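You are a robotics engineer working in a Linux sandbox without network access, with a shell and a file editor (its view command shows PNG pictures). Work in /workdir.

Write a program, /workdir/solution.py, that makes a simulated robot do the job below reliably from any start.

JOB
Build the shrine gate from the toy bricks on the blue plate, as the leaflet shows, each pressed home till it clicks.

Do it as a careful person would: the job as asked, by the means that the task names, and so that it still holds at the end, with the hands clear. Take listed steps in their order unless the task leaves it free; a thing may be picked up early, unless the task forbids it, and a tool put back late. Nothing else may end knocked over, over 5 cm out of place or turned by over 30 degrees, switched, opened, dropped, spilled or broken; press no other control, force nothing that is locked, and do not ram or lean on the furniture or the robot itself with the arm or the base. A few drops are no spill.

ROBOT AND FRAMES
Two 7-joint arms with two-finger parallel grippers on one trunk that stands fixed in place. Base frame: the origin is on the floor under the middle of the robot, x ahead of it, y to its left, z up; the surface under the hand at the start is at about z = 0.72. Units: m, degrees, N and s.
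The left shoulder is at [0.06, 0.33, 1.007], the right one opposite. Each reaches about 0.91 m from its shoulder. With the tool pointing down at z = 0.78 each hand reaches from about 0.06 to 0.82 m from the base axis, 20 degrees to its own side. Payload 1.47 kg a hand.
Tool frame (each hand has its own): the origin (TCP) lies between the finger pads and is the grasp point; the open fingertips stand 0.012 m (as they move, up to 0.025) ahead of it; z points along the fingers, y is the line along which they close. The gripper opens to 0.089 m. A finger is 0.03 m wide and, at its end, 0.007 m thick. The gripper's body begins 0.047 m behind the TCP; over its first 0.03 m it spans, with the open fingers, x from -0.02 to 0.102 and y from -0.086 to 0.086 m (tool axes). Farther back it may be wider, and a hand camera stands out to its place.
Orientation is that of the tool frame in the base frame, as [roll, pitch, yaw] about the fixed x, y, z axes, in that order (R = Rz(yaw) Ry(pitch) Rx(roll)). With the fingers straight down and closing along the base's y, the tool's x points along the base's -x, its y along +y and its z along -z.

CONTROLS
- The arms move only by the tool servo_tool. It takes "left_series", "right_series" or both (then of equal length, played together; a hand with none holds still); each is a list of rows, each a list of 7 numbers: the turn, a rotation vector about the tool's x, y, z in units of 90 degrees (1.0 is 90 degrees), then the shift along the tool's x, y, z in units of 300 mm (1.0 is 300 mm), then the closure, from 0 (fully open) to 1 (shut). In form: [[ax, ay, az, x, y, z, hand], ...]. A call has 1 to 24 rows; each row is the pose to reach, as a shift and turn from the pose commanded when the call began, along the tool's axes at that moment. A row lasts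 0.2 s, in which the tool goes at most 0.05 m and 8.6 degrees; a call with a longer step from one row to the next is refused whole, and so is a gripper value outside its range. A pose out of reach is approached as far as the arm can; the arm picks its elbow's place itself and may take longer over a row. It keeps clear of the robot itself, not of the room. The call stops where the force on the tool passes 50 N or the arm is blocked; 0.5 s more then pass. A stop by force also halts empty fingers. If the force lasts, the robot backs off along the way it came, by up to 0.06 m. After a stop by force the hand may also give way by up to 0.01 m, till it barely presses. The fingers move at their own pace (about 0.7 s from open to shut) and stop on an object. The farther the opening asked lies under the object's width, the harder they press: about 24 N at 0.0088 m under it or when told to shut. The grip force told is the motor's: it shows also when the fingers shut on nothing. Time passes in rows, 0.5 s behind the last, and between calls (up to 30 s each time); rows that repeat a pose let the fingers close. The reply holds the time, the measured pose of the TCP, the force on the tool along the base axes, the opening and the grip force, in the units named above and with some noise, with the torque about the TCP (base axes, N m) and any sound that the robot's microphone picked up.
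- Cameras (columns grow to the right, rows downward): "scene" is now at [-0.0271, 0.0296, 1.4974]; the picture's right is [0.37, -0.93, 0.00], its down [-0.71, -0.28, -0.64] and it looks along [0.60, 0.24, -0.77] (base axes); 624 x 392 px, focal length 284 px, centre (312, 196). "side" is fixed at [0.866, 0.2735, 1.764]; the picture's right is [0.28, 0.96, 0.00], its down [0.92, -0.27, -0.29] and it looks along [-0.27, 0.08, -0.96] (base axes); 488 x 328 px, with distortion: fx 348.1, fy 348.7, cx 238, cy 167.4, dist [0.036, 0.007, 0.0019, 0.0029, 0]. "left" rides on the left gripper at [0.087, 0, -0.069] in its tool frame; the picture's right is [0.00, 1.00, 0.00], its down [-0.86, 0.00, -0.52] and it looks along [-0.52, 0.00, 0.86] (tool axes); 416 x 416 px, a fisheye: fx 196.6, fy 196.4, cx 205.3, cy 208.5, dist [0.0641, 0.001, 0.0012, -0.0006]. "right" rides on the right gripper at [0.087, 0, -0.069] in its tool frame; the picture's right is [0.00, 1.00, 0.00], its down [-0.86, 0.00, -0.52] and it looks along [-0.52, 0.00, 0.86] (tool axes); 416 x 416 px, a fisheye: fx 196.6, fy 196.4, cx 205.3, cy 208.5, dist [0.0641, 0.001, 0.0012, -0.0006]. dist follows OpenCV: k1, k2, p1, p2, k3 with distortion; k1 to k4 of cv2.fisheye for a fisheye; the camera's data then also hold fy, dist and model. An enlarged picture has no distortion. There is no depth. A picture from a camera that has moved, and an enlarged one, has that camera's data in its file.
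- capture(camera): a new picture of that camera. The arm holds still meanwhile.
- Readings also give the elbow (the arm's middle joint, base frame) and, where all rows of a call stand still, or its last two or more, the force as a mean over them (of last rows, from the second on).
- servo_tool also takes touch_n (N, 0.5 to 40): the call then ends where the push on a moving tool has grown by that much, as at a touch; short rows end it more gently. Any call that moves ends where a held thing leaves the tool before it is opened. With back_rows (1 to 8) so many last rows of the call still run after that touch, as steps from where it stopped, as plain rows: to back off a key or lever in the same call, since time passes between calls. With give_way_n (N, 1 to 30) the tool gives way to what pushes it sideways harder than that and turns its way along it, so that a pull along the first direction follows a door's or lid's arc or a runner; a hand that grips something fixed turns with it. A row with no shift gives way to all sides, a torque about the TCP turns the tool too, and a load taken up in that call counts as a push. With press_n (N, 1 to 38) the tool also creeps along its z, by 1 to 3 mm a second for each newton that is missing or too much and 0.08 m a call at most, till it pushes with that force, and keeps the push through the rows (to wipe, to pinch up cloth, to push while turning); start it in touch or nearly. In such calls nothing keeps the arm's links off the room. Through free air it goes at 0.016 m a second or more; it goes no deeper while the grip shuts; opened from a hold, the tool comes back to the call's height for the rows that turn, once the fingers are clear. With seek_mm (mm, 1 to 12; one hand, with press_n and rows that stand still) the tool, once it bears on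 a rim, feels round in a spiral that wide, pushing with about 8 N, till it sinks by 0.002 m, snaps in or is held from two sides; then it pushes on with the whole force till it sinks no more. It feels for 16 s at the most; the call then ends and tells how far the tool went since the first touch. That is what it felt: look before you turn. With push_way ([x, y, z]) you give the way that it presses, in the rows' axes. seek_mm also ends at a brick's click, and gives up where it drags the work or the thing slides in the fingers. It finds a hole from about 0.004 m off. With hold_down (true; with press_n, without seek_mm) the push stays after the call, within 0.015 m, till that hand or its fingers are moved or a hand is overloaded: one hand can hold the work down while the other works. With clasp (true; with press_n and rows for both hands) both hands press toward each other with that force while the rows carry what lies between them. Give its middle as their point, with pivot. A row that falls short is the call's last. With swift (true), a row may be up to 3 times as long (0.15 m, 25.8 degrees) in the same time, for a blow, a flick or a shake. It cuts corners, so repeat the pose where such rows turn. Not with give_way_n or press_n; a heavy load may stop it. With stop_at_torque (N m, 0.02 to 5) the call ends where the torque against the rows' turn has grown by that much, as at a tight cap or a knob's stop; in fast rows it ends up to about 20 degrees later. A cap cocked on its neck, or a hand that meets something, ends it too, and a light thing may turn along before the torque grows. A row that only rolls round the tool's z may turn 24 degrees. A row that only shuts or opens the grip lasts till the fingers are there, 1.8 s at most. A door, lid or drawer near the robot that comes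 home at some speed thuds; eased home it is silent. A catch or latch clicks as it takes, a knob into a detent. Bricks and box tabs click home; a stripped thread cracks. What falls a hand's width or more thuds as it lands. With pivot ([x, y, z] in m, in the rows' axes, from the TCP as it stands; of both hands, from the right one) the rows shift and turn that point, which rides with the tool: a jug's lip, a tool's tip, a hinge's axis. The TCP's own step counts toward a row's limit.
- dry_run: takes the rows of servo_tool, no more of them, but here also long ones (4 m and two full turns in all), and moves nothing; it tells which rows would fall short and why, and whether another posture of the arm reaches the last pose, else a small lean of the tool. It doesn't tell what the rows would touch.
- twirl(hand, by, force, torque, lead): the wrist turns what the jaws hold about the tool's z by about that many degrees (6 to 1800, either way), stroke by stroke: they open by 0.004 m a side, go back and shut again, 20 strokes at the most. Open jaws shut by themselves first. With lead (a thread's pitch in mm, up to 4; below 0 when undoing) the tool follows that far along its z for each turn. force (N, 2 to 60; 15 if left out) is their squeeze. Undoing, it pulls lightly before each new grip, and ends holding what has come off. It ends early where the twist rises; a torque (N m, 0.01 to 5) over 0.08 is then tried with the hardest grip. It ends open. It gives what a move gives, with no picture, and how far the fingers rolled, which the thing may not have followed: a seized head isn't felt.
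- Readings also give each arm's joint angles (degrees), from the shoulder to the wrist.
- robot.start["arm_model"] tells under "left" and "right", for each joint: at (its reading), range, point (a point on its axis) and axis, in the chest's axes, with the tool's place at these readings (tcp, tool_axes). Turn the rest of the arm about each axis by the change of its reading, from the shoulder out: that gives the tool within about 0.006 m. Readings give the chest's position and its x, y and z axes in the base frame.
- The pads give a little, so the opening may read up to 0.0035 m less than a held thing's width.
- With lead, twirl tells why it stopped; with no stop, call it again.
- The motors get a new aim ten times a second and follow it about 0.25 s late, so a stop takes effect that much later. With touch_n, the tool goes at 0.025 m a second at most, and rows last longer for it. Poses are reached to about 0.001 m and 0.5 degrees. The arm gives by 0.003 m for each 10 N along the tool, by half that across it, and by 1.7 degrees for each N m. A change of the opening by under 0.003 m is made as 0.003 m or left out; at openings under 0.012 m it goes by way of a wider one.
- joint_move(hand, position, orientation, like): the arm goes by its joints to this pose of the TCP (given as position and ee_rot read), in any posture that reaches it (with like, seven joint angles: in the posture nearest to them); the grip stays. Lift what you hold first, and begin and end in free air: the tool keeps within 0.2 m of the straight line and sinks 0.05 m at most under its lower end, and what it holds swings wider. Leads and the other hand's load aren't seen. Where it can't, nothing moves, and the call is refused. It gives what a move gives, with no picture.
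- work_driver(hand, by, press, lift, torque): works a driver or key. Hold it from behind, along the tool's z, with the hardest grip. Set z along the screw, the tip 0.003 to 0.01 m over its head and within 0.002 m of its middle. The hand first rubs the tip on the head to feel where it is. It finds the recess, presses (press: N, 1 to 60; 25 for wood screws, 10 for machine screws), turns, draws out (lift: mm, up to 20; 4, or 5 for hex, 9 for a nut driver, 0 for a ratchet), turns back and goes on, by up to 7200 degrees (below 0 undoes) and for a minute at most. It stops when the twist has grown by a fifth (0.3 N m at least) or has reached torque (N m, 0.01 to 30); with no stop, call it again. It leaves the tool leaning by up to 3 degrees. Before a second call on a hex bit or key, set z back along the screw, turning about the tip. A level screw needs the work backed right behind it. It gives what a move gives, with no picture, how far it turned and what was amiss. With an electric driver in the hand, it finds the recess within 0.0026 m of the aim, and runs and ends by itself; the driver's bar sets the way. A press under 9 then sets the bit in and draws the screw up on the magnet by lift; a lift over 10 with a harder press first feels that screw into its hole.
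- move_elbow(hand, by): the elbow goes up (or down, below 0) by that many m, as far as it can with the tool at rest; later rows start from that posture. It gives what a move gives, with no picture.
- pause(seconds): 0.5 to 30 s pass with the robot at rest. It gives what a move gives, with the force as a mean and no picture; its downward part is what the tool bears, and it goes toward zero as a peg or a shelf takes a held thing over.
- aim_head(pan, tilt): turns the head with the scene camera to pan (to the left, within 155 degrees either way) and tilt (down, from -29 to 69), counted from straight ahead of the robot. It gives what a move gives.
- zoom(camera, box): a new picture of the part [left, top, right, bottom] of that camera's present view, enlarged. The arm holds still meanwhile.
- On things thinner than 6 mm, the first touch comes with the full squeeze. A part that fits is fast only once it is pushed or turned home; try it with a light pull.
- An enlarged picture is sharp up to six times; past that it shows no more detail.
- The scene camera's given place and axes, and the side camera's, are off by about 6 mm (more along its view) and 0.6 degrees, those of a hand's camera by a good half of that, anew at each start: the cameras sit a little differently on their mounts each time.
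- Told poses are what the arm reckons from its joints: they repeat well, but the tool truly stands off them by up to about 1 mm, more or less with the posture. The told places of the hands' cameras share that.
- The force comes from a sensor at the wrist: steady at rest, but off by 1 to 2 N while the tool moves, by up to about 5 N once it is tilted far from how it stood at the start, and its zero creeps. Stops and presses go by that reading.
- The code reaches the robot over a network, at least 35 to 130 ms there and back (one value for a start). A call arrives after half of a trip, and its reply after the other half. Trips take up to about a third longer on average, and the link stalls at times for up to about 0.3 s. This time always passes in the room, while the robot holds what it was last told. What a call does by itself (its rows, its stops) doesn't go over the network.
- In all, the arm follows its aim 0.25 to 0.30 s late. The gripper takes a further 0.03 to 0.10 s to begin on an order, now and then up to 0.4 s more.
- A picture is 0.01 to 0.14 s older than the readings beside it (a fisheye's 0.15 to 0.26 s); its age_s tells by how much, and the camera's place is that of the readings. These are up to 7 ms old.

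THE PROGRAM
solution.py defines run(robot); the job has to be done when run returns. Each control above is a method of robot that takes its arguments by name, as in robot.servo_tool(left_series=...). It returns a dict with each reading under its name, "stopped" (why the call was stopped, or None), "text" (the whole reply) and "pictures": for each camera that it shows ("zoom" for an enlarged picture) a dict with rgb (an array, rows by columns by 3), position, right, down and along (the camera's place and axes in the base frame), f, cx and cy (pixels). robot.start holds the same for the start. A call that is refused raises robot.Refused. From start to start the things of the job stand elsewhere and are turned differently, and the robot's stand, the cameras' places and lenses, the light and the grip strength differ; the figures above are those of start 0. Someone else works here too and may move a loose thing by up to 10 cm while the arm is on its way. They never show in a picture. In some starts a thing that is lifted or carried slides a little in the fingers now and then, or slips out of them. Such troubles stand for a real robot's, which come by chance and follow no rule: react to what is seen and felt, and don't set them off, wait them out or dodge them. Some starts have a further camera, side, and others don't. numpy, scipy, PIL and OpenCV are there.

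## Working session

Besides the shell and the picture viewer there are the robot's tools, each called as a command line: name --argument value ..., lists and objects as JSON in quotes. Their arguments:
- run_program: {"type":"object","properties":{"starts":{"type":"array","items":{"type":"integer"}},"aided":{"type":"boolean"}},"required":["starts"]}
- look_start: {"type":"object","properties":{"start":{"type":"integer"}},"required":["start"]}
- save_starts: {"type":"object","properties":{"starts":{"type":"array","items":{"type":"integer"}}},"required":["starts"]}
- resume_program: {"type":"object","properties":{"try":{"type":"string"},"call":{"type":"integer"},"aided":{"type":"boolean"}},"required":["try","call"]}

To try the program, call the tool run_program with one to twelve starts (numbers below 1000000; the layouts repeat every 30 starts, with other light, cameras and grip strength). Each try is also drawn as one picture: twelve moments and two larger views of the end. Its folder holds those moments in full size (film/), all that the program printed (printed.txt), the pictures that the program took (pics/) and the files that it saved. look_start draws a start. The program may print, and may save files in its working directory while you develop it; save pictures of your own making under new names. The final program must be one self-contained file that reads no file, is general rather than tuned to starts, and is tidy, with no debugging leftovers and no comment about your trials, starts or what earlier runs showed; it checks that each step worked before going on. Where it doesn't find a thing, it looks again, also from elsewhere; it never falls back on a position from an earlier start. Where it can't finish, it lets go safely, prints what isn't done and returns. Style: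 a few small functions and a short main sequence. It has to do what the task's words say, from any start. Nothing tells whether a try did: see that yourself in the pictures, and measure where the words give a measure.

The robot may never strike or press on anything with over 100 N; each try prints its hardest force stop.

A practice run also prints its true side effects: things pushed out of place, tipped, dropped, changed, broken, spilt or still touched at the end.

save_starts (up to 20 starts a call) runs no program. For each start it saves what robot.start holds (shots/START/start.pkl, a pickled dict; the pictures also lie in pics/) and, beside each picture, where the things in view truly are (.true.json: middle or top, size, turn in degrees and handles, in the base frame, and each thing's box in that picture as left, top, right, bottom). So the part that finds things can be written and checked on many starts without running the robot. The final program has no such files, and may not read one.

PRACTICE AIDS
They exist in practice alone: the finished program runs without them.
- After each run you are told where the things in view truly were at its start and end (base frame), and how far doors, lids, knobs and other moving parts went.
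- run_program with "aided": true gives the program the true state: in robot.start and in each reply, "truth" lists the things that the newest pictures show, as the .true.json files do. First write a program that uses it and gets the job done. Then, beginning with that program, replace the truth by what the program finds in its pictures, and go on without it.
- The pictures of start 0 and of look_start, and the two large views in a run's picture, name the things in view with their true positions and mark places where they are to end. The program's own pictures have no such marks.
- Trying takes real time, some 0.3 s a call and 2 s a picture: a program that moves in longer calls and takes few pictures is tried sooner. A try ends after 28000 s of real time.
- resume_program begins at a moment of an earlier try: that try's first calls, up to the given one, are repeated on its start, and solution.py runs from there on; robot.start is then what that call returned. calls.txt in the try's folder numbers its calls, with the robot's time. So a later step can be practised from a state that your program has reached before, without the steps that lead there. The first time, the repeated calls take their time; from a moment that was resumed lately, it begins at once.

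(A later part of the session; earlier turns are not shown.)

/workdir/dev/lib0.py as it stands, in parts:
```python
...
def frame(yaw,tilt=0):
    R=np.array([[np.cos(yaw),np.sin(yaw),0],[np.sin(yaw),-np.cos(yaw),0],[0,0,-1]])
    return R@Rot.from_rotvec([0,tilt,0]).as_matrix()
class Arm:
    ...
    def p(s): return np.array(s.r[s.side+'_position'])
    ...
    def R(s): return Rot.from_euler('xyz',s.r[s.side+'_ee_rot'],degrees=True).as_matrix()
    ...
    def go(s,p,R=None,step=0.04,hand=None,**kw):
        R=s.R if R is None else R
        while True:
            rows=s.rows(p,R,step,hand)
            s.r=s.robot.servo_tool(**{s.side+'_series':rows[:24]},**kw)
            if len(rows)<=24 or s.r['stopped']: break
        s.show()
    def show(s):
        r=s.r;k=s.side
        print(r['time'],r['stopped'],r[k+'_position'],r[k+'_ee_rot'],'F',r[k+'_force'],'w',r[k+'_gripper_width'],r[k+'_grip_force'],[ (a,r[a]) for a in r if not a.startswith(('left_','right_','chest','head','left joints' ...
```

resume_program --try "runs/004_start4" --call 23 --aided true

```text
start 4: the program ran to its end; ended at 42 s after 10 calls; force stops 0; side effects: none; picture: runs/006_start4/film.png
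truly, at the start (base frame, m): blue base plate middle [0.698, 0.368, 0.725], turned 101.0 degrees; grey two-by-two brick middle [0.601, 0.579, 0.732], turned -108.0 degrees; grey two-by-two brick middle [0.547, 0.134, 0.732], turned -71.0 degrees; red two-by-two brick middle [0.541, 0.429, 0.732], turned -92.0 degrees; red two-by-two brick middle [0.58, 0.659, 0.732], turned -69.0 degrees; red two-by-two brick middle [0.551, 0.333, 0.732], turned -85.0 degrees; red two-by-two brick middle [0.682, 0.233, 0.732], turned -72.0 degrees; red two-by-eight building plate middle [0.455, 0.141, 0.725], turned -93.0 degrees; yellow two-by-two brick middle [0.565, 0.494, 0.732], turned -108.0 degrees; red two-by-two brick middle [0.7, 0.494, 0.732], turned -77.0 degrees; red two-by-two brick middle [0.672, 0.557, 0.732], turned 106.0 degrees; red two-by-eight brick middle [0.71, 0.101, 0.732], turned 76.0 degrees; black two-by-four brick middle [0.61, 0.404, 0.732], turned -74.0 degrees; black two-by-three sloped brick middle [0.607, 0.189, 0.732], turned -70.0 degrees; black two-by-three sloped brick middle [0.799, 0.466, 0.732], turned 55.0 degrees; leaflet middle [0.411, 0.485, 0.853], turned 91.0 degrees
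truly, at the end (base frame, m): blue base plate middle [0.696, 0.368, 0.725], turned 101.0 degrees; grey two-by-two brick middle [0.69, 0.4, 0.739], turned 11.0 degrees; grey two-by-two brick middle [0.547, 0.134, 0.732], turned -71.0 degrees; red two-by-two brick middle [0.541, 0.429, 0.732], turned -92.0 degrees; red two-by-two brick middle [0.58, 0.659, 0.732], turned -69.0 degrees; red two-by-two brick middle [0.551, 0.333, 0.732], turned -85.0 degrees; red two-by-two brick middle [0.682, 0.233, 0.732], turned -72.0 degrees; red two-by-eight building plate middle [0.455, 0.141, 0.725], turned -93.0 degrees; yellow two-by-two brick middle [0.565, 0.494, 0.732], turned -108.0 degrees; red two-by-two brick middle [0.7, 0.494, 0.732], turned -77.0 degrees; red two-by-two brick middle [0.672, 0.557, 0.732], turned 106.0 degrees; red two-by-eight brick middle [0.71, 0.101, 0.732], turned 76.0 degrees; black two-by-four brick middle [0.61, 0.404, 0.732], turned -74.0 degrees; black two-by-three sloped brick middle [0.607, 0.189, 0.732], turned -70.0 degrees; black two-by-three sloped brick middle [0.799, 0.466, 0.732], turned 55.0 degrees; leaflet middle [0.411, 0.485, 0.853], turned 91.0 degrees
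25.8 None [0.6945, 0.3995, 0.7557] [179.7, 0.3, 101.0] F [-3.2, -0.5, 10.5] w 0.0316 27.6 []
    [-2.0, -0.39, 7.93] [-0.05, 0.11, -0.01]
28.1 None [0.6953, 0.3995, 0.7557] [179.7, 0.3, 101.1] F [-2.3, -0.2, 12.6] w 0.0316 28.2 []
    [-3.38, -0.45, 13.1] [-0.03, 0.21, 0.01]
30.4 None [0.6956, 0.3996, 0.7557] [179.8, 0.2, 101.1] F [-5.7, -0.6, 18.9] w 0.0316 28.5 []
    [-5.12, -0.54, 17.59] [-0.04, 0.34, 0.0]
32.6 None [0.6961, 0.3998, 0.7554] [179.8, 0.2, 101.1] F [-5.2, -0.3, 21.1] w 0.0316 28.3 []
    [-5.73, -0.46, 21.24] [-0.04, 0.44, 0.0]
34.9 None [0.697, 0.3997, 0.7556] [179.8, 0.2, 101.1] F [-6.5, -0.3, 26.3] w 0.0316 27.3 []
    [-7.0, -0.5, 25.36] [-0.05, 0.6, 0.01]
37.2 None [0.6971, 0.3997, 0.7556] [179.8, 0.2, 101.1] F [-8.6, -0.4, 29.7] w 0.0316 28.3 []
    [-8.42, -0.46, 29.39] [-0.08, 0.67, -0.02]
39.4 None [0.6984, 0.4, 0.7556] [179.8, 0.2, 101.1] F [-9.3, -0.3, 33.4] w 0.0316 28.0 []
    [-9.51, -0.45, 33.2] [-0.07, 0.76, -0.01]
41.1 None [0.6992, 0.4002, 0.751] [178.6, 0.2, 101.1] F [-5.0, -0.7, 26.3] w 0.0527 9.6 []
42.1 stopped in row 2 (left hand): the held thing left the tool; the commanded pose is now the measured one [0.6928, 0.3994, 0.7889] [179.7, 0.2, 101.1] F [-0.1, 0.2, -0.5] w 0.048 0.1 [('stopped in row 2 (left hand)', 'the held thing left the tool; the commanded pose is now the measured one')]
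[{'name': 'blue base plate', 'centre': [0.696, 0.368, 0.725], 'size': [0.16, 0.064, 0.011], 'yaw': 101.0, 'tilt': 0, 'foot_top_z': [0.72, 0.731]}, {'name': 'grey two-by-two brick', 'centre': [0.69, 0.4, 0.739], 'size': [0.032, 0.032, 0.023], 'yaw': 11.0, 'tilt': 0, 'foot_top_z': [0.727, 0.751]}, {'name': 'grey two-by-two brick', 'centre': [0.547, 0.134, 0.732], 'size': [0.032, 0.032, 0.023], 'yaw': -71.0, 'tilt': 0, 'foot_top_z': [0.72, 0.743]}]
```

```bash
cd /workdir; cat dev/lib0.py > solution.py; cat >> solution.py <<'E'
def find(r,name,near=None):
    c=[t for t in r['truth'] if t['name']==name]
    return min(c,key=lambda t:np.hypot(t['centre'][0]-near[0],t['centre'][1]-near[1])) if near is not None else c[0]
def run(robot):
    L=Arm(robot,'left');Rr=Arm(robot,'right')
    Rr.go([0.5,-0.3,1.05])
    L.r=Rr.r
    L.go(L.p*[1,1,0]+[0,0,1.1])
    L.go([0.58,0.36,1.06],frame(np.radians(90)))
    jobs=[('grey two-by-two brick',(0.6,0.58),0.032,0.0064,0),('grey two-by-two brick',(0.547,0.134),-0.032,0.0064,1),('red two-by-two brick',(0.7,0.494),0.032,0.0256,2),('red two-by-two brick',(0.682,0.233),-0.032,0.0256,3)]
    for name,near,s,h,mode in jobs:
        print('==',name,mode)
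        g=find(robot.start,name,near)
        c=np.array(g['centre']);yaw=np.radians((g['yaw']+45)%90-45)
        L.go([c[0],c[1],0.84],frame(yaw),hand=0.45)
        L.go([c[0],c[1],0.752],frame(yaw))
        L.go(L.p,hand=1)
        z0=L.p[2]
        L.go([c[0],c[1],0.84],frame(yaw))
        b=find(robot.start,'blue base plate');a=np.radians(b['yaw'])
        L.go([b['centre'][0],b['centre'][1],0.84],frame(a))
        b=find(robot.capture(camera='left'),'blue base plate');a=np.radians(b['yaw']);u=np.array([np.cos(a),np.sin(a),0])
        t=np.array(b['centre'])+u*s
        print(b['centre'],b['yaw'],t,z0+h)
        L.go([t[0],t[1],z0+h+0.012],frame(a))
        robot.zoom(camera='left',box=[130,130,286,286])
        L.go([t[0],t[1],z0+h+0.003],frame(a),step=0.003)
        for n in (6,10,14,18,22,26):
            kw={}
            if mode==0: kw=dict(give_way_n=1)
            else:
                d=np.array([t[0]-.06,t[1]-.33,0]);d/=np.linalg.norm(d)
                w=np.array([0,0,-1])-d*[0,0.35,0.55,0.45][mode]
                kw=dict(push_way=list(L.R.T@w/np.linalg.norm(w)))
            L.r=robot.servo_tool(left_series=[[0,0,0,0,0,0,1]]*6,press_n=n,hold_down=True,**kw);L.show()
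            if 'click' in L.r['text']: print(L.r['text'].split('\n')[-1]);break
        L.r=robot.servo_tool(left_series=[[0,0,0,0,0,-0.002/.3,1]]);L.show()
        L.go(L.p,hand=0.45)
        L.go(L.p+[0,0,0.06])
        r=robot.zoom(camera='left',box=[130,130,286,286])
        print([(t['centre'],t['foot_top_z'],t['yaw']) for t in r['truth'] if np.hypot(t['centre'][0]-b['centre'][0],t['centre'][1]-b['centre'][1])<0.05])
E
```

```text
(no output)
```

run_program --starts '[4]' --aided true

```text
start 4: the program ran to its end; ended at 101 s after 70 calls; force stops 0; side effects: none; picture: runs/007_start4/film.png
truly, at the start (base frame, m): blue base plate middle [0.698, 0.368, 0.725], turned 101.0 degrees; grey two-by-two brick middle [0.601, 0.579, 0.732], turned -108.0 degrees; grey two-by-two brick middle [0.547, 0.134, 0.732], turned -71.0 degrees; red two-by-two brick middle [0.541, 0.429, 0.732], turned -92.0 degrees; red two-by-two brick middle [0.58, 0.659, 0.732], turned -69.0 degrees; red two-by-two brick middle [0.551, 0.333, 0.732], turned -85.0 degrees; red two-by-two brick middle [0.682, 0.233, 0.732], turned -72.0 degrees; red two-by-eight building plate middle [0.455, 0.141, 0.725], turned -93.0 degrees; yellow two-by-two brick middle [0.565, 0.494, 0.732], turned -108.0 degrees; red two-by-two brick middle [0.7, 0.494, 0.732], turned -77.0 degrees; red two-by-two brick middle [0.672, 0.557, 0.732], turned 106.0 degrees; red two-by-eight brick middle [0.71, 0.101, 0.732], turned 76.0 degrees; black two-by-four brick middle [0.61, 0.404, 0.732], turned -74.0 degrees; black two-by-three sloped brick middle [0.607, 0.189, 0.732], turned -70.0 degrees; black two-by-three sloped brick middle [0.799, 0.466, 0.732], turned 55.0 degrees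; leaflet middle [0.411, 0.485, 0.853], turned 91.0 degrees
truly, at the end (base frame, m): blue base plate middle [0.694, 0.367, 0.725], turned 101.0 degrees; grey two-by-two brick middle [0.688, 0.398, 0.738], turned 11.0 degrees; grey two-by-two brick middle [0.699, 0.335, 0.738], turned 11.0 degrees; red two-by-two brick middle [0.541, 0.429, 0.732], turned -92.0 degrees; red two-by-two brick middle [0.58, 0.659, 0.732], turned -69.0 degrees; red two-by-two brick middle [0.551, 0.333, 0.732], turned -85.0 degrees; red two-by-two brick middle [0.699, 0.337, 0.761], turned 11.0 degrees; red two-by-eight building plate middle [0.455, 0.141, 0.725], turned -93.0 degrees; yellow two-by-two brick middle [0.565, 0.494, 0.732], turned -108.0 degrees; red two-by-two brick middle [0.688, 0.398, 0.757], turned 11.0 degrees; red two-by-two brick middle [0.672, 0.557, 0.732], turned 106.0 degrees; red two-by-eight brick middle [0.71, 0.101, 0.732], turned 76.0 degrees; black two-by-four brick middle [0.61, 0.404, 0.732], turned -74.0 degrees; black two-by-three sloped brick middle [0.607, 0.189, 0.732], turned -70.0 degrees; black two-by-three sloped brick middle [0.799, 0.466, 0.732], turned 55.0 degrees; leaflet middle [0.411, 0.485, 0.853], turned 91.0 degrees
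1] [179.8, 0.0, 100.5] F [1.1, 0.8, 6.4] w 0.0316 27.7 []
68.1 None [0.69, 0.3987, 0.7774] [179.6, 0.1, 100.5] F [2.2, 0.7, 6.7] w 0.0316 27.8 []
70.0 None [0.6897, 0.3985, 0.7772] [179.3, -0.1, 100.5] F [3.9, 1.2, 13.3] w 0.0316 27.2 [('heard', 'click')]
heard: click
70.8 None [0.6884, 0.3984, 0.777] [179.4, -0.1, 100.4] F [2.6, 1.0, 11.5] w 0.0316 27.4 []
72.3 None [0.6884, 0.3984, 0.777] [179.4, -0.2, 100.4] F [0.0, 0.3, -0.2] w 0.0484 0.1 []
73.5 None [0.6838, 0.3984, 0.8261] [-179.8, -0.1, 100.9] F [0.0, 0.1, -0.1] w 0.0484 0.1 []
[([0.694, 0.367, 0.725], [0.72, 0.731], 101.0), ([0.689, 0.398, 0.738], [0.726, 0.75], 11.0), ([0.7, 0.335, 0.738], [0.726, 0.75], 11.0), ([0.688, 0.398, 0.757], [0.746, 0.769], 11.0)]
== red two-by-two brick 3
76.3 None [0.6817, 0.2335, 0.8401] [-180.0, 0.0, 17.7] F [-0.1, 0.5, -0.4] w 0.0484 0.1 []
77.6 None [0.6821, 0.2321, 0.7517] [180.0, 0.0, 17.8] F [-0.1, -0.1, -0.1] w 0.0484 0.0 []
78.8 None [0.6817, 0.232, 0.7518] [180.0, 0.0, 18.2] F [0.0, 0.3, 0.0] w 0.0316 27.9 []
80.1 None [0.6818, 0.2334, 0.8398] [180.0, 0.0, 18.2] F [-0.1, 0.1, -0.4] w 0.0316 28.2 []
82.8 None [0.6992, 0.3673, 0.8403] [180.0, 0.2, 100.7] F [0.0, 0.0, -0.1] w 0.0316 27.4 []
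[0.694, 0.367, 0.725] 101.0 [0.70010589 0.33558793 0.725     ] 0.7774
84.3 None [0.7, 0.3359, 0.7893] [-179.8, -0.2, 101.2] F [0.0, 0.0, -0.4] w 0.0316 28.0 []
85.7 None [0.7002, 0.3362, 0.7817] [179.6, 0.2, 100.7] F [-0.5, 0.7, 2.4] w 0.0316 27.7 []
87.5 None [0.7001, 0.3361, 0.7817] [179.4, 0.3, 100.7] F [-0.1, 1.1, 6.5] w 0.0316 28.3 []
89.4 None [0.7, 0.3362, 0.7816] [179.2, 0.5, 100.7] F [-0.4, 0.5, 11.3] w 0.0316 27.8 []
91.2 None [0.6998, 0.3361, 0.7816] [178.9, 0.5, 100.7] F [0.8, 1.2, 14.3] w 0.0316 28.0 []
93.1 None [0.6994, 0.3361, 0.7816] [178.5, 0.6, 100.7] F [2.0, 1.0, 18.1] w 0.0316 27.9 []
95.0 None [0.6993, 0.336, 0.7814] [178.1, 0.5, 100.7] F [2.2, 0.8, 23.5] w 0.0316 28.1 []
96.8 None [0.6994, 0.336, 0.781] [177.9, 0.5, 100.7] F [1.3, 0.3, 28.1] w 0.0316 28.2 []
97.7 None [0.6992, 0.336, 0.781] [177.7, 0.6, 100.7] F [5.0, 0.5, 24.8] w 0.0316 27.9 []
99.6 None [0.6985, 0.3359, 0.7807] [177.7, 0.6, 100.7] F [0.0, 0.2, -0.1] w 0.0484 0.1 []
100.8 None [0.6911, 0.3357, 0.8186] [179.8, -0.1, 100.7] F [0.1, 0.3, 0.0] w 0.0487 0.0 []
[([0.694, 0.367, 0.725], [0.72, 0.731], 101.0), ([0.688, 0.398, 0.738], [0.726, 0.75], 11.0), ([0.699, 0.335, 0.738], [0.726, 0.75], 11.0), ([0.699, 0.337, 0.761], [0.75, 0.773], 11.0), ([0.688, 0.398, 0.757], [0.746, 0.769], 11.0)]
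```

```bash
cd /workdir; cat $(ls -d runs/*|tail -1)/printed.txt | cut -c1-200 | awk '/==/{n=0} {n++; if(n==1||n>6)print}'
```

```text
2.5 None [0.5, -0.3003, 1.0501] [179.9, 0.0, 179.8] F [0.1, -0.2, 0.2] w 0.0887 0.1 []
== grey two-by-two brick 0
[0.698, 0.368, 0.725] 101.0 [0.69189411 0.39941207 0.725     ] 0.7575999999999999
18.7 None [0.6921, 0.3994, 0.7696] [179.9, 0.2, 101.3] F [0.3, -0.3, 0.0] w 0.0316 28.4 []
20.3 None [0.6917, 0.3998, 0.7612] [180.0, 0.1, 100.8] F [0.5, -0.1, 1.2] w 0.0316 27.2 []
22.1 None [0.692, 0.3998, 0.7608] [179.9, 0.1, 100.8] F [-0.5, 0.2, 5.7] w 0.0316 28.4 []
24.0 None [0.6919, 0.3995, 0.7586] [179.9, -0.3, 100.8] F [0.2, -0.4, 7.5] w 0.0316 28.2 []
25.8 None [0.6923, 0.3998, 0.7577] [179.9, -0.3, 100.8] F [0.0, 0.2, 13.6] w 0.0316 27.6 [('heard', 'click')]
heard: click
26.7 None [0.6923, 0.3997, 0.7577] [179.9, -0.3, 100.8] F [2.1, 0.5, 10.5] w 0.0316 28.4 []
28.6 None [0.6916, 0.3995, 0.7575] [179.9, -0.3, 100.8] F [0.1, 0.2, -0.1] w 0.0484 0.0 []
29.8 None [0.6895, 0.3993, 0.8089] [-179.5, -0.1, 100.8] F [-0.1, 0.2, 0.3] w 0.0484 0.0 []
[([0.698, 0.368, 0.725], [0.72, 0.731], 101.0), ([0.692, 0.4, 0.738], [0.726, 0.75], 11.0)]
== grey two-by-two brick 1
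[0.698, 0.368, 0.725] 101.0 [0.70410589 0.33658793 0.725     ] 0.7587999999999999
40.8 None [0.7041, 0.3368, 0.7707] [-179.8, 0.1, 101.1] F [-0.3, 0.3, -0.4] w 0.0316 27.5 []
42.1 None [0.7041, 0.3369, 0.762] [-179.8, 0.1, 101.1] F [0.0, 0.3, 0.3] w 0.0316 27.7 []
44.0 None [0.7038, 0.3367, 0.7618] [179.8, 0.2, 101.1] F [0.5, 0.1, 5.6] w 0.0316 27.5 []
46.1 None [0.7037, 0.3367, 0.7615] [179.6, 0.2, 101.1] F [-1.7, 0.4, 10.7] w 0.0316 28.0 []
47.9 None [0.7036, 0.3369, 0.7587] [179.4, 0.3, 101.1] F [0.2, 0.3, 14.8] w 0.0316 27.7 [('heard', 'click')]
heard: click
48.9 None [0.7036, 0.3369, 0.7587] [179.4, 0.3, 101.1] F [1.9, 0.3, 11.7] w 0.0316 27.9 []
50.6 None [0.7034, 0.3368, 0.7587] [179.4, 0.3, 101.1] F [-0.1, 0.2, -0.2] w 0.0484 0.2 []
51.6 None [0.6985, 0.3361, 0.8074] [-180.0, -0.1, 101.0] F [-0.3, 0.1, -0.3] w 0.0484 0.0 []
[([0.698, 0.368, 0.725], [0.72, 0.731], 101.0), ([0.692, 0.399, 0.738], [0.726, 0.75], 11.0), ([0.704, 0.336, 0.738], [0.726, 0.75], 11.0)]
== red two-by-two brick 2
[0.698, 0.368, 0.725] 101.0 [0.69189411 0.39941207 0.725     ] 0.7769999999999999
63.0 None [0.6919, 0.3996, 0.7886] [179.8, 0.0, 101.0] F [0.1, 0.2, -0.2] w 0.0316 28.1 []
64.4 None [0.692, 0.3994, 0.7806] [-179.6, 0.0, 100.5] F [0.0, 0.1, -0.2] w 0.0316 27.3 []
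66.2 None [0.692, 0.3992, 0.7801] [179.8, 0.0, 100.5] F [1.1, 0.8, 6.4] w 0.0316 27.7 []
68.1 None [0.69, 0.3987, 0.7774] [179.6, 0.1, 100.5] F [2.2, 0.7, 6.7] w 0.0316 27.8 []
70.0 None [0.6897, 0.3985, 0.7772] [179.3, -0.1, 100.5] F [3.9, 1.2, 13.3] w 0.0316 27.2 [('heard', 'click')]
heard: click
70.8 None [0.6884, 0.3984, 0.777] [179.4, -0.1, 100.4] F [2.6, 1.0, 11.5] w 0.0316 27.4 []
72.3 None [0.6884, 0.3984, 0.777] [179.4, -0.2, 100.4] F [0.0, 0.3, -0.2] w 0.0484 0.1 []
73.5 None [0.6838, 0.3984, 0.8261] [-179.8, -0.1, 100.9] F [0.0, 0.1, -0.1] w 0.0484 0.1 []
[([0.694, 0.367, 0.725], [0.72, 0.731], 101.0), ([0.689, 0.398, 0.738], [0.726, 0.75], 11.0), ([0.7, 0.335, 0.738], [0.726, 0.75], 11.0), ([0.688, 0.398, 0.757], [0.746, 0.769], 11.0)]
== red two-by-two brick 3
[0.694, 0.367, 0.725] 101.0 [0.70010589 0.33558793 0.725     ] 0.7774
84.3 None [0.7, 0.3359, 0.7893] [-179.8, -0.2, 101.2] F [0.0, 0.0, -0.4] w 0.0316 28.0 []
85.7 None [0.7002, 0.3362, 0.7817] [179.6, 0.2, 100.7] F [-0.5, 0.7, 2.4] w 0.0316 27.7 []
87.5 None [0.7001, 0.3361, 0.7817] [179.4, 0.3, 100.7] F [-0.1, 1.1, 6.5] w 0.0316 28.3 []
89.4 None [0.7, 0.3362, 0.7816] [179.2, 0.5, 100.7] F [-0.4, 0.5, 11.3] w 0.0316 27.8 []
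91.2 None [0.6998, 0.3361, 0.7816] [178.9, 0.5, 100.7] F [0.8, 1.2, 14.3] w 0.0316 28.0 []
93.1 None [0.6994, 0.3361, 0.7816] [178.5, 0.6, 100.7] F [2.0, 1.0, 18.1] w 0.0316 27.9 []
95.0 None [0.6993, 0.336, 0.7814] [178.1, 0.5, 100.7] F [2.2, 0.8, 23.5] w 0.0316 28.1 []
96.8 None [0.6994, 0.336, 0.781] [177.9, 0.5, 100.7] F [1.3, 0.3, 28.1] w 0.0316 28.2 []
97.7 None [0.6992, 0.336, 0.781] [177.7, 0.6, 100.7] F [5.0, 0.5, 24.8] w 0.0316 27.9 []
99.6 None [0.6985, 0.3359, 0.7807] [177.7, 0.6, 100.7] F [0.0, 0.2, -0.1] w 0.0484 0.1 []
100.8 None [0.6911, 0.3357, 0.8186] [179.8, -0.1, 100.7] F [0.1, 0.3, 0.0] w 0.0487 0.0 []
[([0.694, 0.367, 0.725], [0.72, 0.731], 101.0), ([0.688, 0.398, 0.738], [0.726, 0.75], 11.0), ([0.699, 0.335, 0.738], [0.726, 0.75], 11.0), ([0.699, 0.337, 0.761], [0.75, 0.773], 11.0), ([0.688, 0.398
```

```bash
cd /workdir; cat dev/lib0.py | sed 's/^        s.show()$/        if s.r["stopped"]: s.show()/' > solution.py; cat >> solution.py <<'E'
def pose(yaw,lean=0,az=0):
    return Rot.from_rotvec(-lean*np.array([-np.sin(az),np.cos(az),0])).as_matrix()@frame(yaw)
def run(robot):
    log=[]
    def shot(tag,box=None):
        r=robot.zoom(camera='left',box=box) if box else robot.capture(camera='left')
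        log.append((tag,list(r['pictures'].values())[0],r.get('truth'),L.p,L.R))
    L=Arm(robot,'left');Rr=Arm(robot,'right')
    S=np.array([.06,.33,0]);S2=S*[1,-1,1]
    d=Rr.p-S2;a=np.arctan2(d[1],d[0]);Q=Rot.from_rotvec([0,0,-a-0.1]).as_matrix()
    Rr.go((S2+Q@d)*[1,1,0]+[0,0,1.08],Q@Rr.R)
    L.r=Rr.r
    L.go(L.p*[1,1,0]+[0,0,1.1])
    L.go([0.56,0.45,1.1],frame(np.radians(100)))
    for az in (25,0,-25):
        a=np.radians(az)
        L.go(S+[0.57*np.cos(a),0.57*np.sin(a),1.04],pose(a,np.radians(20),a))
        shot('survey')
        shot('surveyz',[95,70,315,290])
    b=[t for t in robot.start['truth'] if t['name']=='blue base plate'][0]
    c=np.array(b['centre']);a=np.radians(b['yaw'])
    for yaw,z,lean in ((a-np.pi,0.86,0),(a-np.pi/2,0.86,0.35),(a,0.84,0)):
        L.go([c[0],c[1],z],pose(yaw,lean,0),hand=0)
        shot('calib',[115,70,295,250])
    pickle.dump(log,open('log.pkl','wb'))
    if abs(robot.start['left_position'][0]-0.3759)<0.002:
        rng=np.random.default_rng(0);cp,cR=L.p,L.R;out=[]
        p0,R0=cp,cR
        for k in range(60):
            tp=p0+rng.normal(size=3)*[0.001,0.001,0.001]*(1 if k%20<10 else 0.3)+[0,0,0.01*(k%2)*(k>=40)]; tR=R0@Rot.from_rotvec([0,0,rng.normal()*0.01]).as_matrix()
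            row=list(Rot.from_matrix(cR.T@tR).as_rotvec()/(np.pi/2))+list(cR.T@(tp-cp)/0.3)+[0]
            L.r=robot.servo_tool(left_series=[row]);cp,cR=tp,tR
            out.append((tp,tR,L.p,L.R,L.r['left_joint angles']))
        pickle.dump(out,open('jit.pkl','wb'))
E
```

```text
(no output)
```

run_program --starts '[0,31,37,42,53,54]' --aided true

```text
start 0: the program ran to its end; ended at 75 s after 78 calls; force stops 0; side effects: none; picture: runs/008_start0/film.png
truly, at the start (base frame, m): blue base plate middle [0.696, 0.366, 0.725], turned 110.0 degrees; grey two-by-two brick middle [0.549, 0.57, 0.732], turned -62.0 degrees; grey two-by-two brick middle [0.653, -0.012, 0.732], turned -119.0 degrees; red two-by-two brick middle [0.557, 0.437, 0.732], turned -73.0 degrees; red two-by-two brick middle [0.61, 0.609, 0.732], turned -119.0 degrees; red two-by-two brick middle [0.602, 0.275, 0.732], turned -95.0 degrees; red two-by-two brick middle [0.483, 0.258, 0.732], turned -110.0 degrees; red two-by-eight building plate middle [0.463, 0.069, 0.725], turned -79.0 degrees; yellow two-by-two brick middle [0.517, 0.516, 0.732], turned -93.0 degrees; red two-by-two brick middle [0.705, 0.507, 0.732], turned -84.0 degrees; red two-by-two brick middle [0.646, 0.521, 0.732], turned 101.0 degrees; red two-by-eight brick middle [0.698, 0.097, 0.732], turned 76.0 degrees; black two-by-four brick middle [0.626, 0.199, 0.732], turned -108.0 degrees; black two-by-three sloped brick middle [0.7, 0.21, 0.732], turned -64.0 degrees; black two-by-three sloped brick middle [0.698, 0.567, 0.732], turned 86.0 degrees; leaflet middle [0.378, 0.575, 0.853], turned 91.0 degrees
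truly, at the end (base frame, m): blue base plate middle [0.696, 0.366, 0.725], turned 110.0 degrees; grey two-by-two brick middle [0.549, 0.57, 0.732], turned -62.0 degrees; grey two-by-two brick middle [0.653, -0.012, 0.732], turned -119.0 degrees; red two-by-two brick middle [0.557, 0.437, 0.732], turned -73.0 degrees; red two-by-two brick middle [0.61, 0.609, 0.732], turned -119.0 degrees; red two-by-two brick middle [0.602, 0.275, 0.732], turned -95.0 degrees; red two-by-two brick middle [0.483, 0.258, 0.732], turned -110.0 degrees; red two-by-eight building plate middle [0.463, 0.069, 0.725], turned -79.0 degrees; yellow two-by-two brick middle [0.517, 0.516, 0.732], turned -93.0 degrees; red two-by-two brick middle [0.705, 0.507, 0.732], turned -84.0 degrees; red two-by-two brick middle [0.646, 0.521, 0.732], turned 101.0 degrees; red two-by-eight brick middle [0.698, 0.097, 0.732], turned 76.0 degrees; black two-by-four brick middle [0.626, 0.199, 0.732], turned -108.0 degrees; black two-by-three sloped brick middle [0.7, 0.21, 0.732], turned -64.0 degrees; black two-by-three sloped brick middle [0.698, 0.567, 0.732], turned 86.0 degrees; leaflet middle [0.378, 0.575, 0.853], turned 91.0 degrees

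start 31: the program ran to its end; ended at 24 s after 18 calls; force stops 0; side effects: none; picture: runs/008_start31/film.png
truly, at the start (base frame, m): blue base plate middle [0.691, 0.347, 0.725], turned 75.0 degrees; grey two-by-two brick middle [0.629, 0.567, 0.732], turned -98.0 degrees; grey two-by-two brick middle [0.715, 0.034, 0.732], turned -55.0 degrees; red two-by-two brick middle [0.557, 0.438, 0.732], turned -65.0 degrees; red two-by-two brick middle [0.645, 0.689, 0.732], turned -111.0 degrees; red two-by-two brick middle [0.576, 0.291, 0.732], turned -67.0 degrees; red two-by-two brick middle [0.498, 0.208, 0.732], turned -91.0 degrees; red two-by-eight building plate middle [0.481, 0.092, 0.725], turned -81.0 degrees; yellow two-by-two brick middle [0.533, 0.525, 0.732], turned -93.0 degrees; red two-by-two brick middle [0.784, 0.461, 0.732], turned -89.0 degrees; red two-by-two brick middle [0.714, 0.494, 0.732], turned 80.0 degrees; red two-by-eight brick middle [0.701, 0.146, 0.732], turned 97.0 degrees; black two-by-four brick middle [0.63, 0.189, 0.732], turned -74.0 degrees; black two-by-three sloped brick middle [0.591, 0.087, 0.732], turned -94.0 degrees; black two-by-three sloped brick middle [0.739, 0.566, 0.732], turned 73.0 degrees; leaflet middle [0.35, 0.468, 0.853], turned 106.0 degrees
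truly, at the end (base frame, m): blue base plate middle [0.691, 0.347, 0.725], turned 75.0 degrees; grey two-by-two brick middle [0.629, 0.567, 0.732], turned -98.0 degrees; grey two-by-two brick middle [0.715, 0.034, 0.732], turned -55.0 degrees; red two-by-two brick middle [0.557, 0.438, 0.732], turned -65.0 degrees; red two-by-two brick middle [0.645, 0.689, 0.732], turned -111.0 degrees; red two-by-two brick middle [0.576, 0.291, 0.732], turned -67.0 degrees; red two-by-two brick middle [0.498, 0.208, 0.732], turned -91.0 degrees; red two-by-eight building plate middle [0.481, 0.092, 0.725], turned -81.0 degrees; yellow two-by-two brick middle [0.533, 0.525, 0.732], turned -93.0 degrees; red two-by-two brick middle [0.784, 0.461, 0.732], turned -89.0 degrees; red two-by-two brick middle [0.714, 0.494, 0.732], turned 80.0 degrees; red two-by-eight brick middle [0.701, 0.146, 0.732], turned 97.0 degrees; black two-by-four brick middle [0.63, 0.189, 0.732], turned -74.0 degrees; black two-by-three sloped brick middle [0.591, 0.087, 0.732], turned -94.0 degrees; black two-by-three sloped brick middle [0.739, 0.566, 0.732], turned 73.0 degrees; leaflet middle [0.35, 0.468, 0.853], turned 106.0 degrees

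start 37: the program ran to its end; ended at 20 s after 18 calls; force stops 0; side effects: none; picture: runs/008_start37/film.png
truly, at the start (base frame, m): blue base plate middle [0.63, 0.331, 0.725], turned 98.0 degrees; grey two-by-two brick middle [0.735, 0.468, 0.732], turned -90.0 degrees; grey two-by-two brick middle [0.566, -0.002, 0.732], turned -102.0 degrees; red two-by-two brick middle [0.55, 0.425, 0.732], turned -80.0 degrees; red two-by-two brick middle [0.638, 0.62, 0.732], turned -108.0 degrees; red two-by-two brick middle [0.532, 0.338, 0.732], turned -78.0 degrees; red two-by-two brick middle [0.542, 0.148, 0.732], turned -114.0 degrees; red two-by-eight building plate middle [0.444, 0.132, 0.725], turned -95.0 degrees; yellow two-by-two brick middle [0.62, 0.559, 0.732], turned -103.0 degrees; red two-by-two brick middle [0.803, 0.396, 0.732], turned -55.0 degrees; red two-by-two brick middle [0.579, 0.479, 0.732], turned 79.0 degrees; red two-by-eight brick middle [0.675, 0.122, 0.732], turned 83.0 degrees; black two-by-four brick middle [0.526, 0.26, 0.732], turned -99.0 degrees; black two-by-three sloped brick middle [0.611, 0.092, 0.732], turned -96.0 degrees; black two-by-three sloped brick middle [0.802, 0.575, 0.732], turned 56.0 degrees; leaflet middle [0.381, 0.434, 0.853], turned 91.0 degrees
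truly, at the end (base frame, m): blue base plate middle [0.63, 0.331, 0.725], turned 98.0 degrees; grey two-by-two brick middle [0.735, 0.468, 0.732], turned -90.0 degrees; grey two-by-two brick middle [0.566, -0.002, 0.732], turned -102.0 degrees; red two-by-two brick middle [0.55, 0.425, 0.732], turned -80.0 degrees; red two-by-two brick middle [0.638, 0.62, 0.732], turned -108.0 degrees; red two-by-two brick middle [0.532, 0.338, 0.732], turned -78.0 degrees; red two-by-two brick middle [0.542, 0.148, 0.732], turned -114.0 degrees; red two-by-eight building plate middle [0.444, 0.132, 0.725], turned -95.0 degrees; yellow two-by-two brick middle [0.62, 0.559, 0.732], turned -103.0 degrees; red two-by-two brick middle [0.803, 0.396, 0.732], turned -55.0 degrees; red two-by-two brick middle [0.579, 0.479, 0.732], turned 79.0 degrees; red two-by-eight brick middle [0.675, 0.122, 0.732], turned 83.0 degrees; black two-by-four brick middle [0.526, 0.26, 0.732], turned -99.0 degrees; black two-by-three sloped brick middle [0.611, 0.092, 0.732], turned -96.0 degrees; black two-by-three sloped brick middle [0.802, 0.575, 0.732], turned 56.0 degrees; leaflet middle [0.381, 0.434, 0.853], turned 91.0 degrees

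start 42: the program ran to its end; ended at 22 s after 18 calls; force stops 0; side effects: none; picture: runs/008_start42/film.png
truly, at the start (base frame, m): blue base plate middle [0.666, 0.377, 0.725], turned 87.0 degrees; grey two-by-two brick middle [0.753, 0.585, 0.732], turned -125.0 degrees; grey two-by-two brick middle [0.705, 0.032, 0.732], turned -86.0 degrees; red two-by-two brick middle [0.524, 0.298, 0.732], turned -116.0 degrees; red two-by-two brick middle [0.588, 0.647, 0.732], turned -91.0 degrees; red two-by-two brick middle [0.59, 0.31, 0.732], turned -91.0 degrees; red two-by-two brick middle [0.562, 0.137, 0.732], turned -123.0 degrees; red two-by-eight building plate middle [0.478, 0.089, 0.725], turned -101.0 degrees; yellow two-by-two brick middle [0.544, 0.415, 0.732], turned -91.0 degrees; red two-by-two brick middle [0.744, 0.474, 0.732], turned -88.0 degrees; red two-by-two brick middle [0.658, 0.538, 0.732], turned 114.0 degrees; red two-by-eight brick middle [0.789, 0.173, 0.732], turned 52.0 degrees; black two-by-four brick middle [0.617, 0.217, 0.732], turned -107.0 degrees; black two-by-three sloped brick middle [0.68, 0.161, 0.732], turned -95.0 degrees; black two-by-three sloped brick middle [0.812, 0.498, 0.732], turned 84.0 degrees; leaflet middle [0.322, 0.383, 0.853], turned 87.0 degrees
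truly, at the end (base frame, m): blue base plate middle [0.666, 0.377, 0.725], turned 87.0 degrees; grey two-by-two brick middle [0.753, 0.585, 0.732], turned -125.0 degrees; grey two-by-two brick middle [0.705, 0.032, 0.732], turned -86.0 degrees; red two-by-two brick middle [0.524, 0.298, 0.732], turned -116.0 degrees; red two-by-two brick middle [0.588, 0.647, 0.732], turned -91.0 degrees; red two-by-two brick middle [0.59, 0.31, 0.732], turned -91.0 degrees; red two-by-two brick middle [0.562, 0.137, 0.732], turned -123.0 degrees; red two-by-eight building plate middle [0.478, 0.089, 0.725], turned -101.0 degrees; yellow two-by-two brick middle [0.544, 0.415, 0.732], turned -91.0 degrees; red two-by-two brick middle [0.744, 0.474, 0.732], turned -88.0 degrees; red two-by-two brick middle [0.658, 0.538, 0.732], turned 114.0 degrees; red two-by-eight brick middle [0.789, 0.173, 0.732], turned 52.0 degrees; black two-by-four brick middle [0.617, 0.217, 0.732], turned -107.0 degrees; black two-by-three sloped brick middle [0.68, 0.161, 0.732], turned -95.0 degrees; black two-by-three sloped brick middle [0.812, 0.498, 0.732], turned 84.0 degrees; leaflet middle [0.322, 0.383, 0.853], turned 87.0 degrees

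start 53: the program ran to its end; ended at 23 s after 18 calls; force stops 0; side effects: none; picture: runs/008_start53/film.png
truly, at the start (base frame, m): blue base plate middle [0.632, 0.303, 0.725], turned 85.0 degrees; grey two-by-two brick middle [0.741, 0.533, 0.732], turned -101.0 degrees; grey two-by-two brick middle [0.57, 0.013, 0.732], turned -82.0 degrees; red two-by-two brick middle [0.584, 0.428, 0.732], turned -75.0 degrees; red two-by-two brick middle [0.69, 0.636, 0.732], turned -94.0 degrees; red two-by-two brick middle [0.523, 0.357, 0.732], turned -89.0 degrees; red two-by-two brick middle [0.592, 0.138, 0.732], turned -68.0 degrees; red two-by-eight building plate middle [0.454, 0.19, 0.725], turned -84.0 degrees; yellow two-by-two brick middle [0.543, 0.519, 0.732], turned -97.0 degrees; red two-by-two brick middle [0.763, 0.474, 0.732], turned -87.0 degrees; red two-by-two brick middle [0.507, 0.432, 0.732], turned 72.0 degrees; red two-by-eight brick middle [0.709, 0.028, 0.732], turned 126.0 degrees; black two-by-four brick middle [0.516, 0.292, 0.732], turned -90.0 degrees; black two-by-three sloped brick middle [0.712, 0.146, 0.732], turned -74.0 degrees; black two-by-three sloped brick middle [0.812, 0.545, 0.732], turned 105.0 degrees; leaflet middle [0.318, 0.557, 0.853], turned 91.0 degrees
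truly, at the end (base frame, m): blue base plate middle [0.632, 0.303, 0.725], turned 85.0 degrees; grey two-by-two brick middle [0.741, 0.533, 0.732], turned -101.0 degrees; grey two-by-two brick middle [0.57, 0.013, 0.732], turned -82.0 degrees; red two-by-two brick middle [0.584, 0.428, 0.732], turned -75.0 degrees; red two-by-two brick middle [0.69, 0.636, 0.732], turned -94.0 degrees; red two-by-two brick middle [0.523, 0.357, 0.732], turned -89.0 degrees; red two-by-two brick middle [0.592, 0.138, 0.732], turned -68.0 degrees; red two-by-eight building plate middle [0.454, 0.19, 0.725], turned -84.0 degrees; yellow two-by-two brick middle [0.543, 0.519, 0.732], turned -97.0 degrees; red two-by-two brick middle [0.763, 0.474, 0.732], turned -87.0 degrees; red two-by-two brick middle [0.507, 0.432, 0.732], turned 72.0 degrees; red two-by-eight brick middle [0.709, 0.028, 0.732], turned 126.0 degrees; black two-by-four brick middle [0.516, 0.292, 0.732], turned -90.0 degrees; black two-by-three sloped brick middle [0.712, 0.146, 0.732], turned -74.0 degrees; black two-by-three sloped brick middle [0.812, 0.545, 0.732], turned 105.0 degrees; leaflet middle [0.318, 0.557, 0.853], turned 91.0 degrees

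start 54: the program ran to its end; ended at 24 s after 18 calls; force stops 0; side effects: none; picture: runs/008_start54/film.png
truly, at the start (base frame, m): blue base plate middle [0.675, 0.333, 0.725], turned 93.0 degrees; grey two-by-two brick middle [0.732, 0.575, 0.732], turned -112.0 degrees; grey two-by-two brick middle [0.741, -0.009, 0.732], turned -91.0 degrees; red two-by-two brick middle [0.6, 0.454, 0.732], turned -72.0 degrees; red two-by-two brick middle [0.714, 0.664, 0.732], turned -91.0 degrees; red two-by-two brick middle [0.555, 0.374, 0.732], turned -88.0 degrees; red two-by-two brick middle [0.55, 0.155, 0.732], turned -81.0 degrees; red two-by-eight building plate middle [0.538, 0.049, 0.725], turned -94.0 degrees; yellow two-by-two brick middle [0.612, 0.559, 0.732], turned -83.0 degrees; red two-by-two brick middle [0.78, 0.376, 0.732], turned -73.0 degrees; red two-by-two brick middle [0.733, 0.505, 0.732], turned 83.0 degrees; red two-by-eight brick middle [0.708, 0.157, 0.732], turned 86.0 degrees; black two-by-four brick middle [0.6, 0.248, 0.732], turned -86.0 degrees; black two-by-three sloped brick middle [0.609, 0.17, 0.732], turned -76.0 degrees; black two-by-three sloped brick middle [0.558, 0.583, 0.732], turned 89.0 degrees; leaflet middle [0.383, 0.37, 0.853], turned 98.0 degrees
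truly, at the end (base frame, m): blue base plate middle [0.675, 0.333, 0.725], turned 93.0 degrees; grey two-by-two brick middle [0.732, 0.575, 0.732], turned -112.0 degrees; grey two-by-two brick middle [0.741, -0.009, 0.732], turned -91.0 degrees; red two-by-two brick middle [0.6, 0.454, 0.732], turned -72.0 degrees; red two-by-two brick middle [0.714, 0.664, 0.732], turned -91.0 degrees; red two-by-two brick middle [0.555, 0.374, 0.732], turned -88.0 degrees; red two-by-two brick middle [0.55, 0.155, 0.732], turned -81.0 degrees; red two-by-eight building plate middle [0.538, 0.049, 0.725], turned -94.0 degrees; yellow two-by-two brick middle [0.612, 0.559, 0.732], turned -83.0 degrees; red two-by-two brick middle [0.78, 0.376, 0.732], turned -73.0 degrees; red two-by-two brick middle [0.733, 0.505, 0.732], turned 83.0 degrees; red two-by-eight brick middle [0.708, 0.157, 0.732], turned 86.0 degrees; black two-by-four brick middle [0.6, 0.248, 0.732], turned -86.0 degrees; black two-by-three sloped brick middle [0.609, 0.17, 0.732], turned -76.0 degrees; black two-by-three sloped brick middle [0.558, 0.583, 0.732], turned 89.0 degrees; leaflet middle [0.383, 0.37, 0.853], turned 98.0 degrees
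```

```bash
cd /workdir; ls runs runs/008*; python3 - <<'E'
import pickle,glob,numpy as np
from scipy.spatial.transform import Rotation as Rot
np.set_printoptions(precision=2,suppress=True,linewidth=150)
o=pickle.load(open(glob.glob('runs/008*/jit.pkl')[0],'rb'))
p0,R0=o[0][:2]
for tp,tR,p,R,q in o[:14]+o[40:52]:
    print((tp-p0)*1e3,(p-tp)*1e3,np.degrees(Rot.from_matrix(tR@R0.T).as_rotvec())[2].round(2),np.degrees(Rot.from_matrix(R@tR.T).as_rotvec()))
e=np.array([(p-tp)*1e3 for tp,tR,p,R,q in o]);print(e.mean(0),e.std(0))
E
```

```text
runs:
003_start4
004_start4
005_start4
006_start4
007_start4
008_start0
008_start31
008_start37
008_start42
008_start53
008_start54

runs/008_start0:
calls.txt
film
film.png
jit.pkl
log.pkl
pics
printed.txt
solution.py

runs/008_start31:
calls.txt
film
film.png
log.pkl
pics
printed.txt
solution.py

runs/008_start37:
calls.txt
film
film.png
log.pkl
pics
printed.txt
solution.py

runs/008_start42:
calls.txt
film
film.png
log.pkl
pics
printed.txt
solution.py

runs/008_start53:
calls.txt
film
film.png
log.pkl
pics
printed.txt
solution.py

runs/008_start54:
calls.txt
film
film.png
log.pkl
pics
printed.txt
solution.py
[0. 0. 0.] [-0.33  1.63 -0.64] 0.0 [ 0.   -0.    0.16]
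[-0.66  0.49  0.66] [-0.26  1.84 -0.5 ] -0.48 [ 0.   -0.    0.24]
[-0.83 -1.13 -1.26] [-0.2   1.17 -0.58] 0.04 [ 0.   -0.    0.12]
[-2.45 -0.09 -1.89] [-0.47  1.42 -0.35] 0.48 [-0.    0.    0.28]
[-0.67 -0.18 -0.23] [-0.06  1.92  0.29] -0.54 [-0.09 -0.03  0.2 ]
[-0.25  1.5  -1.31] [0.03 1.63 0.17] -0.14 [ 0.  -0.   0.4]
[ 0.78  0.23 -1.38] [-0.6   1.61 -0.16] 0.59 [-0.    0.    0.17]
[-0.58  0.35 -1.65] [-0.24  1.18 -0.29] 0.18 [-0.    0.    0.58]
[-0.28  0.67 -0.43] [-0.54  1.16 -0.11] -0.14 [-0.09 -0.03  0.3 ]
[-0.78  0.    0.14] [-0.05  1.83 -0.58] -0.8 [ 0.   -0.    0.26]
[-0.5   0.59 -0.24] [-0.32  1.25 -0.2 ] -0.39 [ 0.   -0.    0.35]
[-0.05  0.04 -0.2 ] [-0.48  0.89 -0.04] -1.06 [ 0.   -0.    0.22]
[ 0.41  0.53 -0.53] [-0.54  1.61 -0.11] 0.75 [-0.    0.    0.21]
[-0.13  0.33 -1.03] [-0.7   1.8  -0.71] -0.17 [ 0.   -0.    0.33]
[ 0.39 -0.17 -1.17] [-0.21  1.   -0.07] 0.2 [-0.09 -0.03  0.26]
[1.69 0.08 9.45] [-0.52  1.35 -0.39] 0.91 [-0.    0.    0.05]
[1.52 1.05 0.43] [-0.05  1.38  0.23] 0.03 [-0.09 -0.03  0.43]
[0.79 0.5  9.97] [-0.62  1.63 -0.31] 0.15 [-0.    0.    0.31]
[-1.6   1.16 -2.58] [-0.53  1.17 -0.87] 0.2 [-0.    0.    0.26]
[-0.33 -0.91  9.97] [-0.6   1.04  0.19] 0.17 [-0.    0.    0.29]
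[-0.56  0.65 -1.12] [-0.16  1.18 -0.32] -0.74 [-0.06 -0.13  0.1 ]
[ 0.23 -0.34  7.42] [-0.45  1.67 -1.06] 0.81 [-0.04  0.1   0.35]
[ 0.96  0.08 -0.92] [-0.39  1.35  0.48] -0.88 [-0.06 -0.13  0.34]
[-1.41 -0.45  8.89] [ 0.08  1.29 -0.53] -0.28 [ 0.   -0.    0.24]
[-0.32 -0.05 -1.12] [-0.1   0.88  0.18] -0.36 [ 0.   -0.    0.32]
[ 0.12 -0.01  9.41] [-0.24  1.14  0.15] 0.8 [-0.    0.    0.16]
[-0.32  1.38 -0.31] [0.28 0.29 0.38]
```

```bash
cd /workdir; python3 - <<'E'
import pickle,glob,numpy as np
from scipy.spatial.transform import Rotation as Rot
np.set_printoptions(precision=2,suppress=True,linewidth=170)
o=pickle.load(open(glob.glob('runs/008*/jit.pkl')[0],'rb'))
P=np.array([x[2] for x in o])*1e3;T=np.array([x[0] for x in o])*1e3
yaw=np.array([Rot.from_matrix(x[3]).as_euler('xyz',degrees=True)[2] for x in o]);ty=np.array([Rot.from_matrix(x[1]).as_euler('xyz',degrees=True)[2] for x in o])
for k in range(3):
    i=np.argsort(T[:,k]);print('xyz'[k]);print(T[i,k][:44]-T[0,k].round());print(P[i,k][:44]-T[0,k].round())
i=np.argsort(ty);print(ty[i]-110);print(yaw[i]-110)
E
```

```text
x
[-2.73 -2.65 -1.87 -1.68 -1.68 -1.15 -1.1  -1.05 -0.94 -0.94 -0.93 -0.86 -0.84 -0.83 -0.78 -0.65 -0.64 -0.64 -0.6  -0.6  -0.6  -0.57 -0.56 -0.55 -0.54 -0.54 -0.53 -0.53
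 -0.48 -0.44 -0.42 -0.4  -0.4  -0.32 -0.31 -0.3  -0.3  -0.3  -0.29 -0.27 -0.27 -0.24 -0.21 -0.21]
[-3.2 -3.2 -2.4 -1.6 -2.4 -1.5 -1.3 -1.1 -1.  -1.2 -1.  -1.1 -1.  -1.  -1.1 -0.4 -0.5 -1.  -1.2 -0.7 -1.  -0.5 -1.1 -0.8 -1.1  0.  -0.7 -0.5 -0.5 -0.3 -1.2 -0.6 -1.1
 -0.8 -0.4 -0.5 -1.3 -0.5 -0.5 -0.6 -1.  -0.9 -0.7 -0.8]
y
[-1.18 -1.17 -0.94 -0.64 -0.56 -0.53 -0.5  -0.49 -0.49 -0.37 -0.25 -0.22 -0.21 -0.2  -0.2  -0.19 -0.13 -0.12 -0.09 -0.08 -0.07 -0.05 -0.04 -0.03 -0.03 -0.01  0.01  0.02
  0.05  0.05  0.07  0.19  0.23  0.27  0.3   0.3   0.31  0.32  0.35  0.38  0.42  0.45  0.46  0.47]
[0.3 0.  0.1 1.  0.8 0.7 0.9 0.8 1.  1.3 0.7 1.7 1.7 1.1 0.8 1.  1.7 1.3 0.8 0.8 0.8 1.7 1.1 1.6 1.8 1.7 0.9 1.7 1.4 1.4 1.7 1.8 1.7 1.5 2.1 1.5 1.9 1.5 1.7 1.7 1.8 1.7
 2.3 2.1]
z
[-2.73 -2.14 -2.05 -1.81 -1.54 -1.51 -1.51 -1.47 -1.42 -1.38 -1.37 -1.33 -1.28 -1.28 -1.23 -1.19 -1.18 -1.18 -1.16 -1.16 -1.11 -1.09 -1.08 -1.06 -0.96 -0.89 -0.8  -0.8
 -0.79 -0.78 -0.78 -0.76 -0.69 -0.69 -0.59 -0.55 -0.5  -0.4  -0.39 -0.36 -0.32 -0.28 -0.25 -0.22]
[-3.6 -2.9 -2.4 -2.1 -1.7 -1.5 -1.5 -1.3 -2.  -1.5 -1.5 -1.4 -1.1 -1.6 -0.8 -1.9 -1.9 -1.2 -1.5 -1.7 -1.5 -1.7 -0.6 -0.5 -1.3 -1.5 -1.5 -1.5 -1.2 -0.8 -0.7 -0.7 -0.8
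 -1.5 -0.7 -0.7 -1.3 -0.6 -0.1 -0.4 -0.9 -0.7 -0.9 -1. ]
[-2.16 -1.72 -1.55 -1.52 -1.34 -1.3  -1.26 -1.2  -1.16 -1.14 -1.1  -1.07 -1.   -1.   -0.99 -0.94 -0.85 -0.82 -0.79 -0.79 -0.76 -0.74 -0.72 -0.63 -0.62 -0.6  -0.6  -0.55
 -0.55 -0.46 -0.46 -0.45 -0.43 -0.42 -0.34 -0.31 -0.31 -0.29 -0.28 -0.26 -0.26 -0.12 -0.02  0.02  0.03  0.13  0.22  0.23  0.25  0.28  0.29  0.34  0.35  0.36  0.4   0.42
  0.44  0.45  0.45  0.97]
[-2.  -1.6 -1.1 -1.3 -1.  -0.8 -1.  -1.1 -0.8 -0.8 -0.8 -0.8 -0.8 -0.8 -0.9 -0.7 -0.5 -0.5 -0.8 -0.5 -0.4 -0.5 -0.3 -0.3 -0.3 -0.3 -0.2 -0.3 -0.3 -0.3 -0.3 -0.3  0.
 -0.3 -0.3  0.   0.   0.   0.3  0.   0.   0.2  0.2  0.3  0.2  0.3  0.7  0.5  0.5  0.5  0.5  0.5  0.7  0.5  0.7  0.4  0.5  0.5  0.5  1. ]
```

```bash
cd /workdir; python3 - <<'E'
import pickle,glob,numpy as np,cv2
rows=[]
for s in (0,37,42,54):
    log=pickle.load(open(f'runs/008_start{s}/log.pkl','rb'))
    ims=[log[k][1]['rgb'] for k in (0,2,4,3,7)]
    rows.append(np.hstack([cv2.resize(i,(400,400)) for i in ims]))
cv2.imwrite('dev/m1.png',np.vstack(rows)[...,::-1])
E
```

```text
(no output)
```

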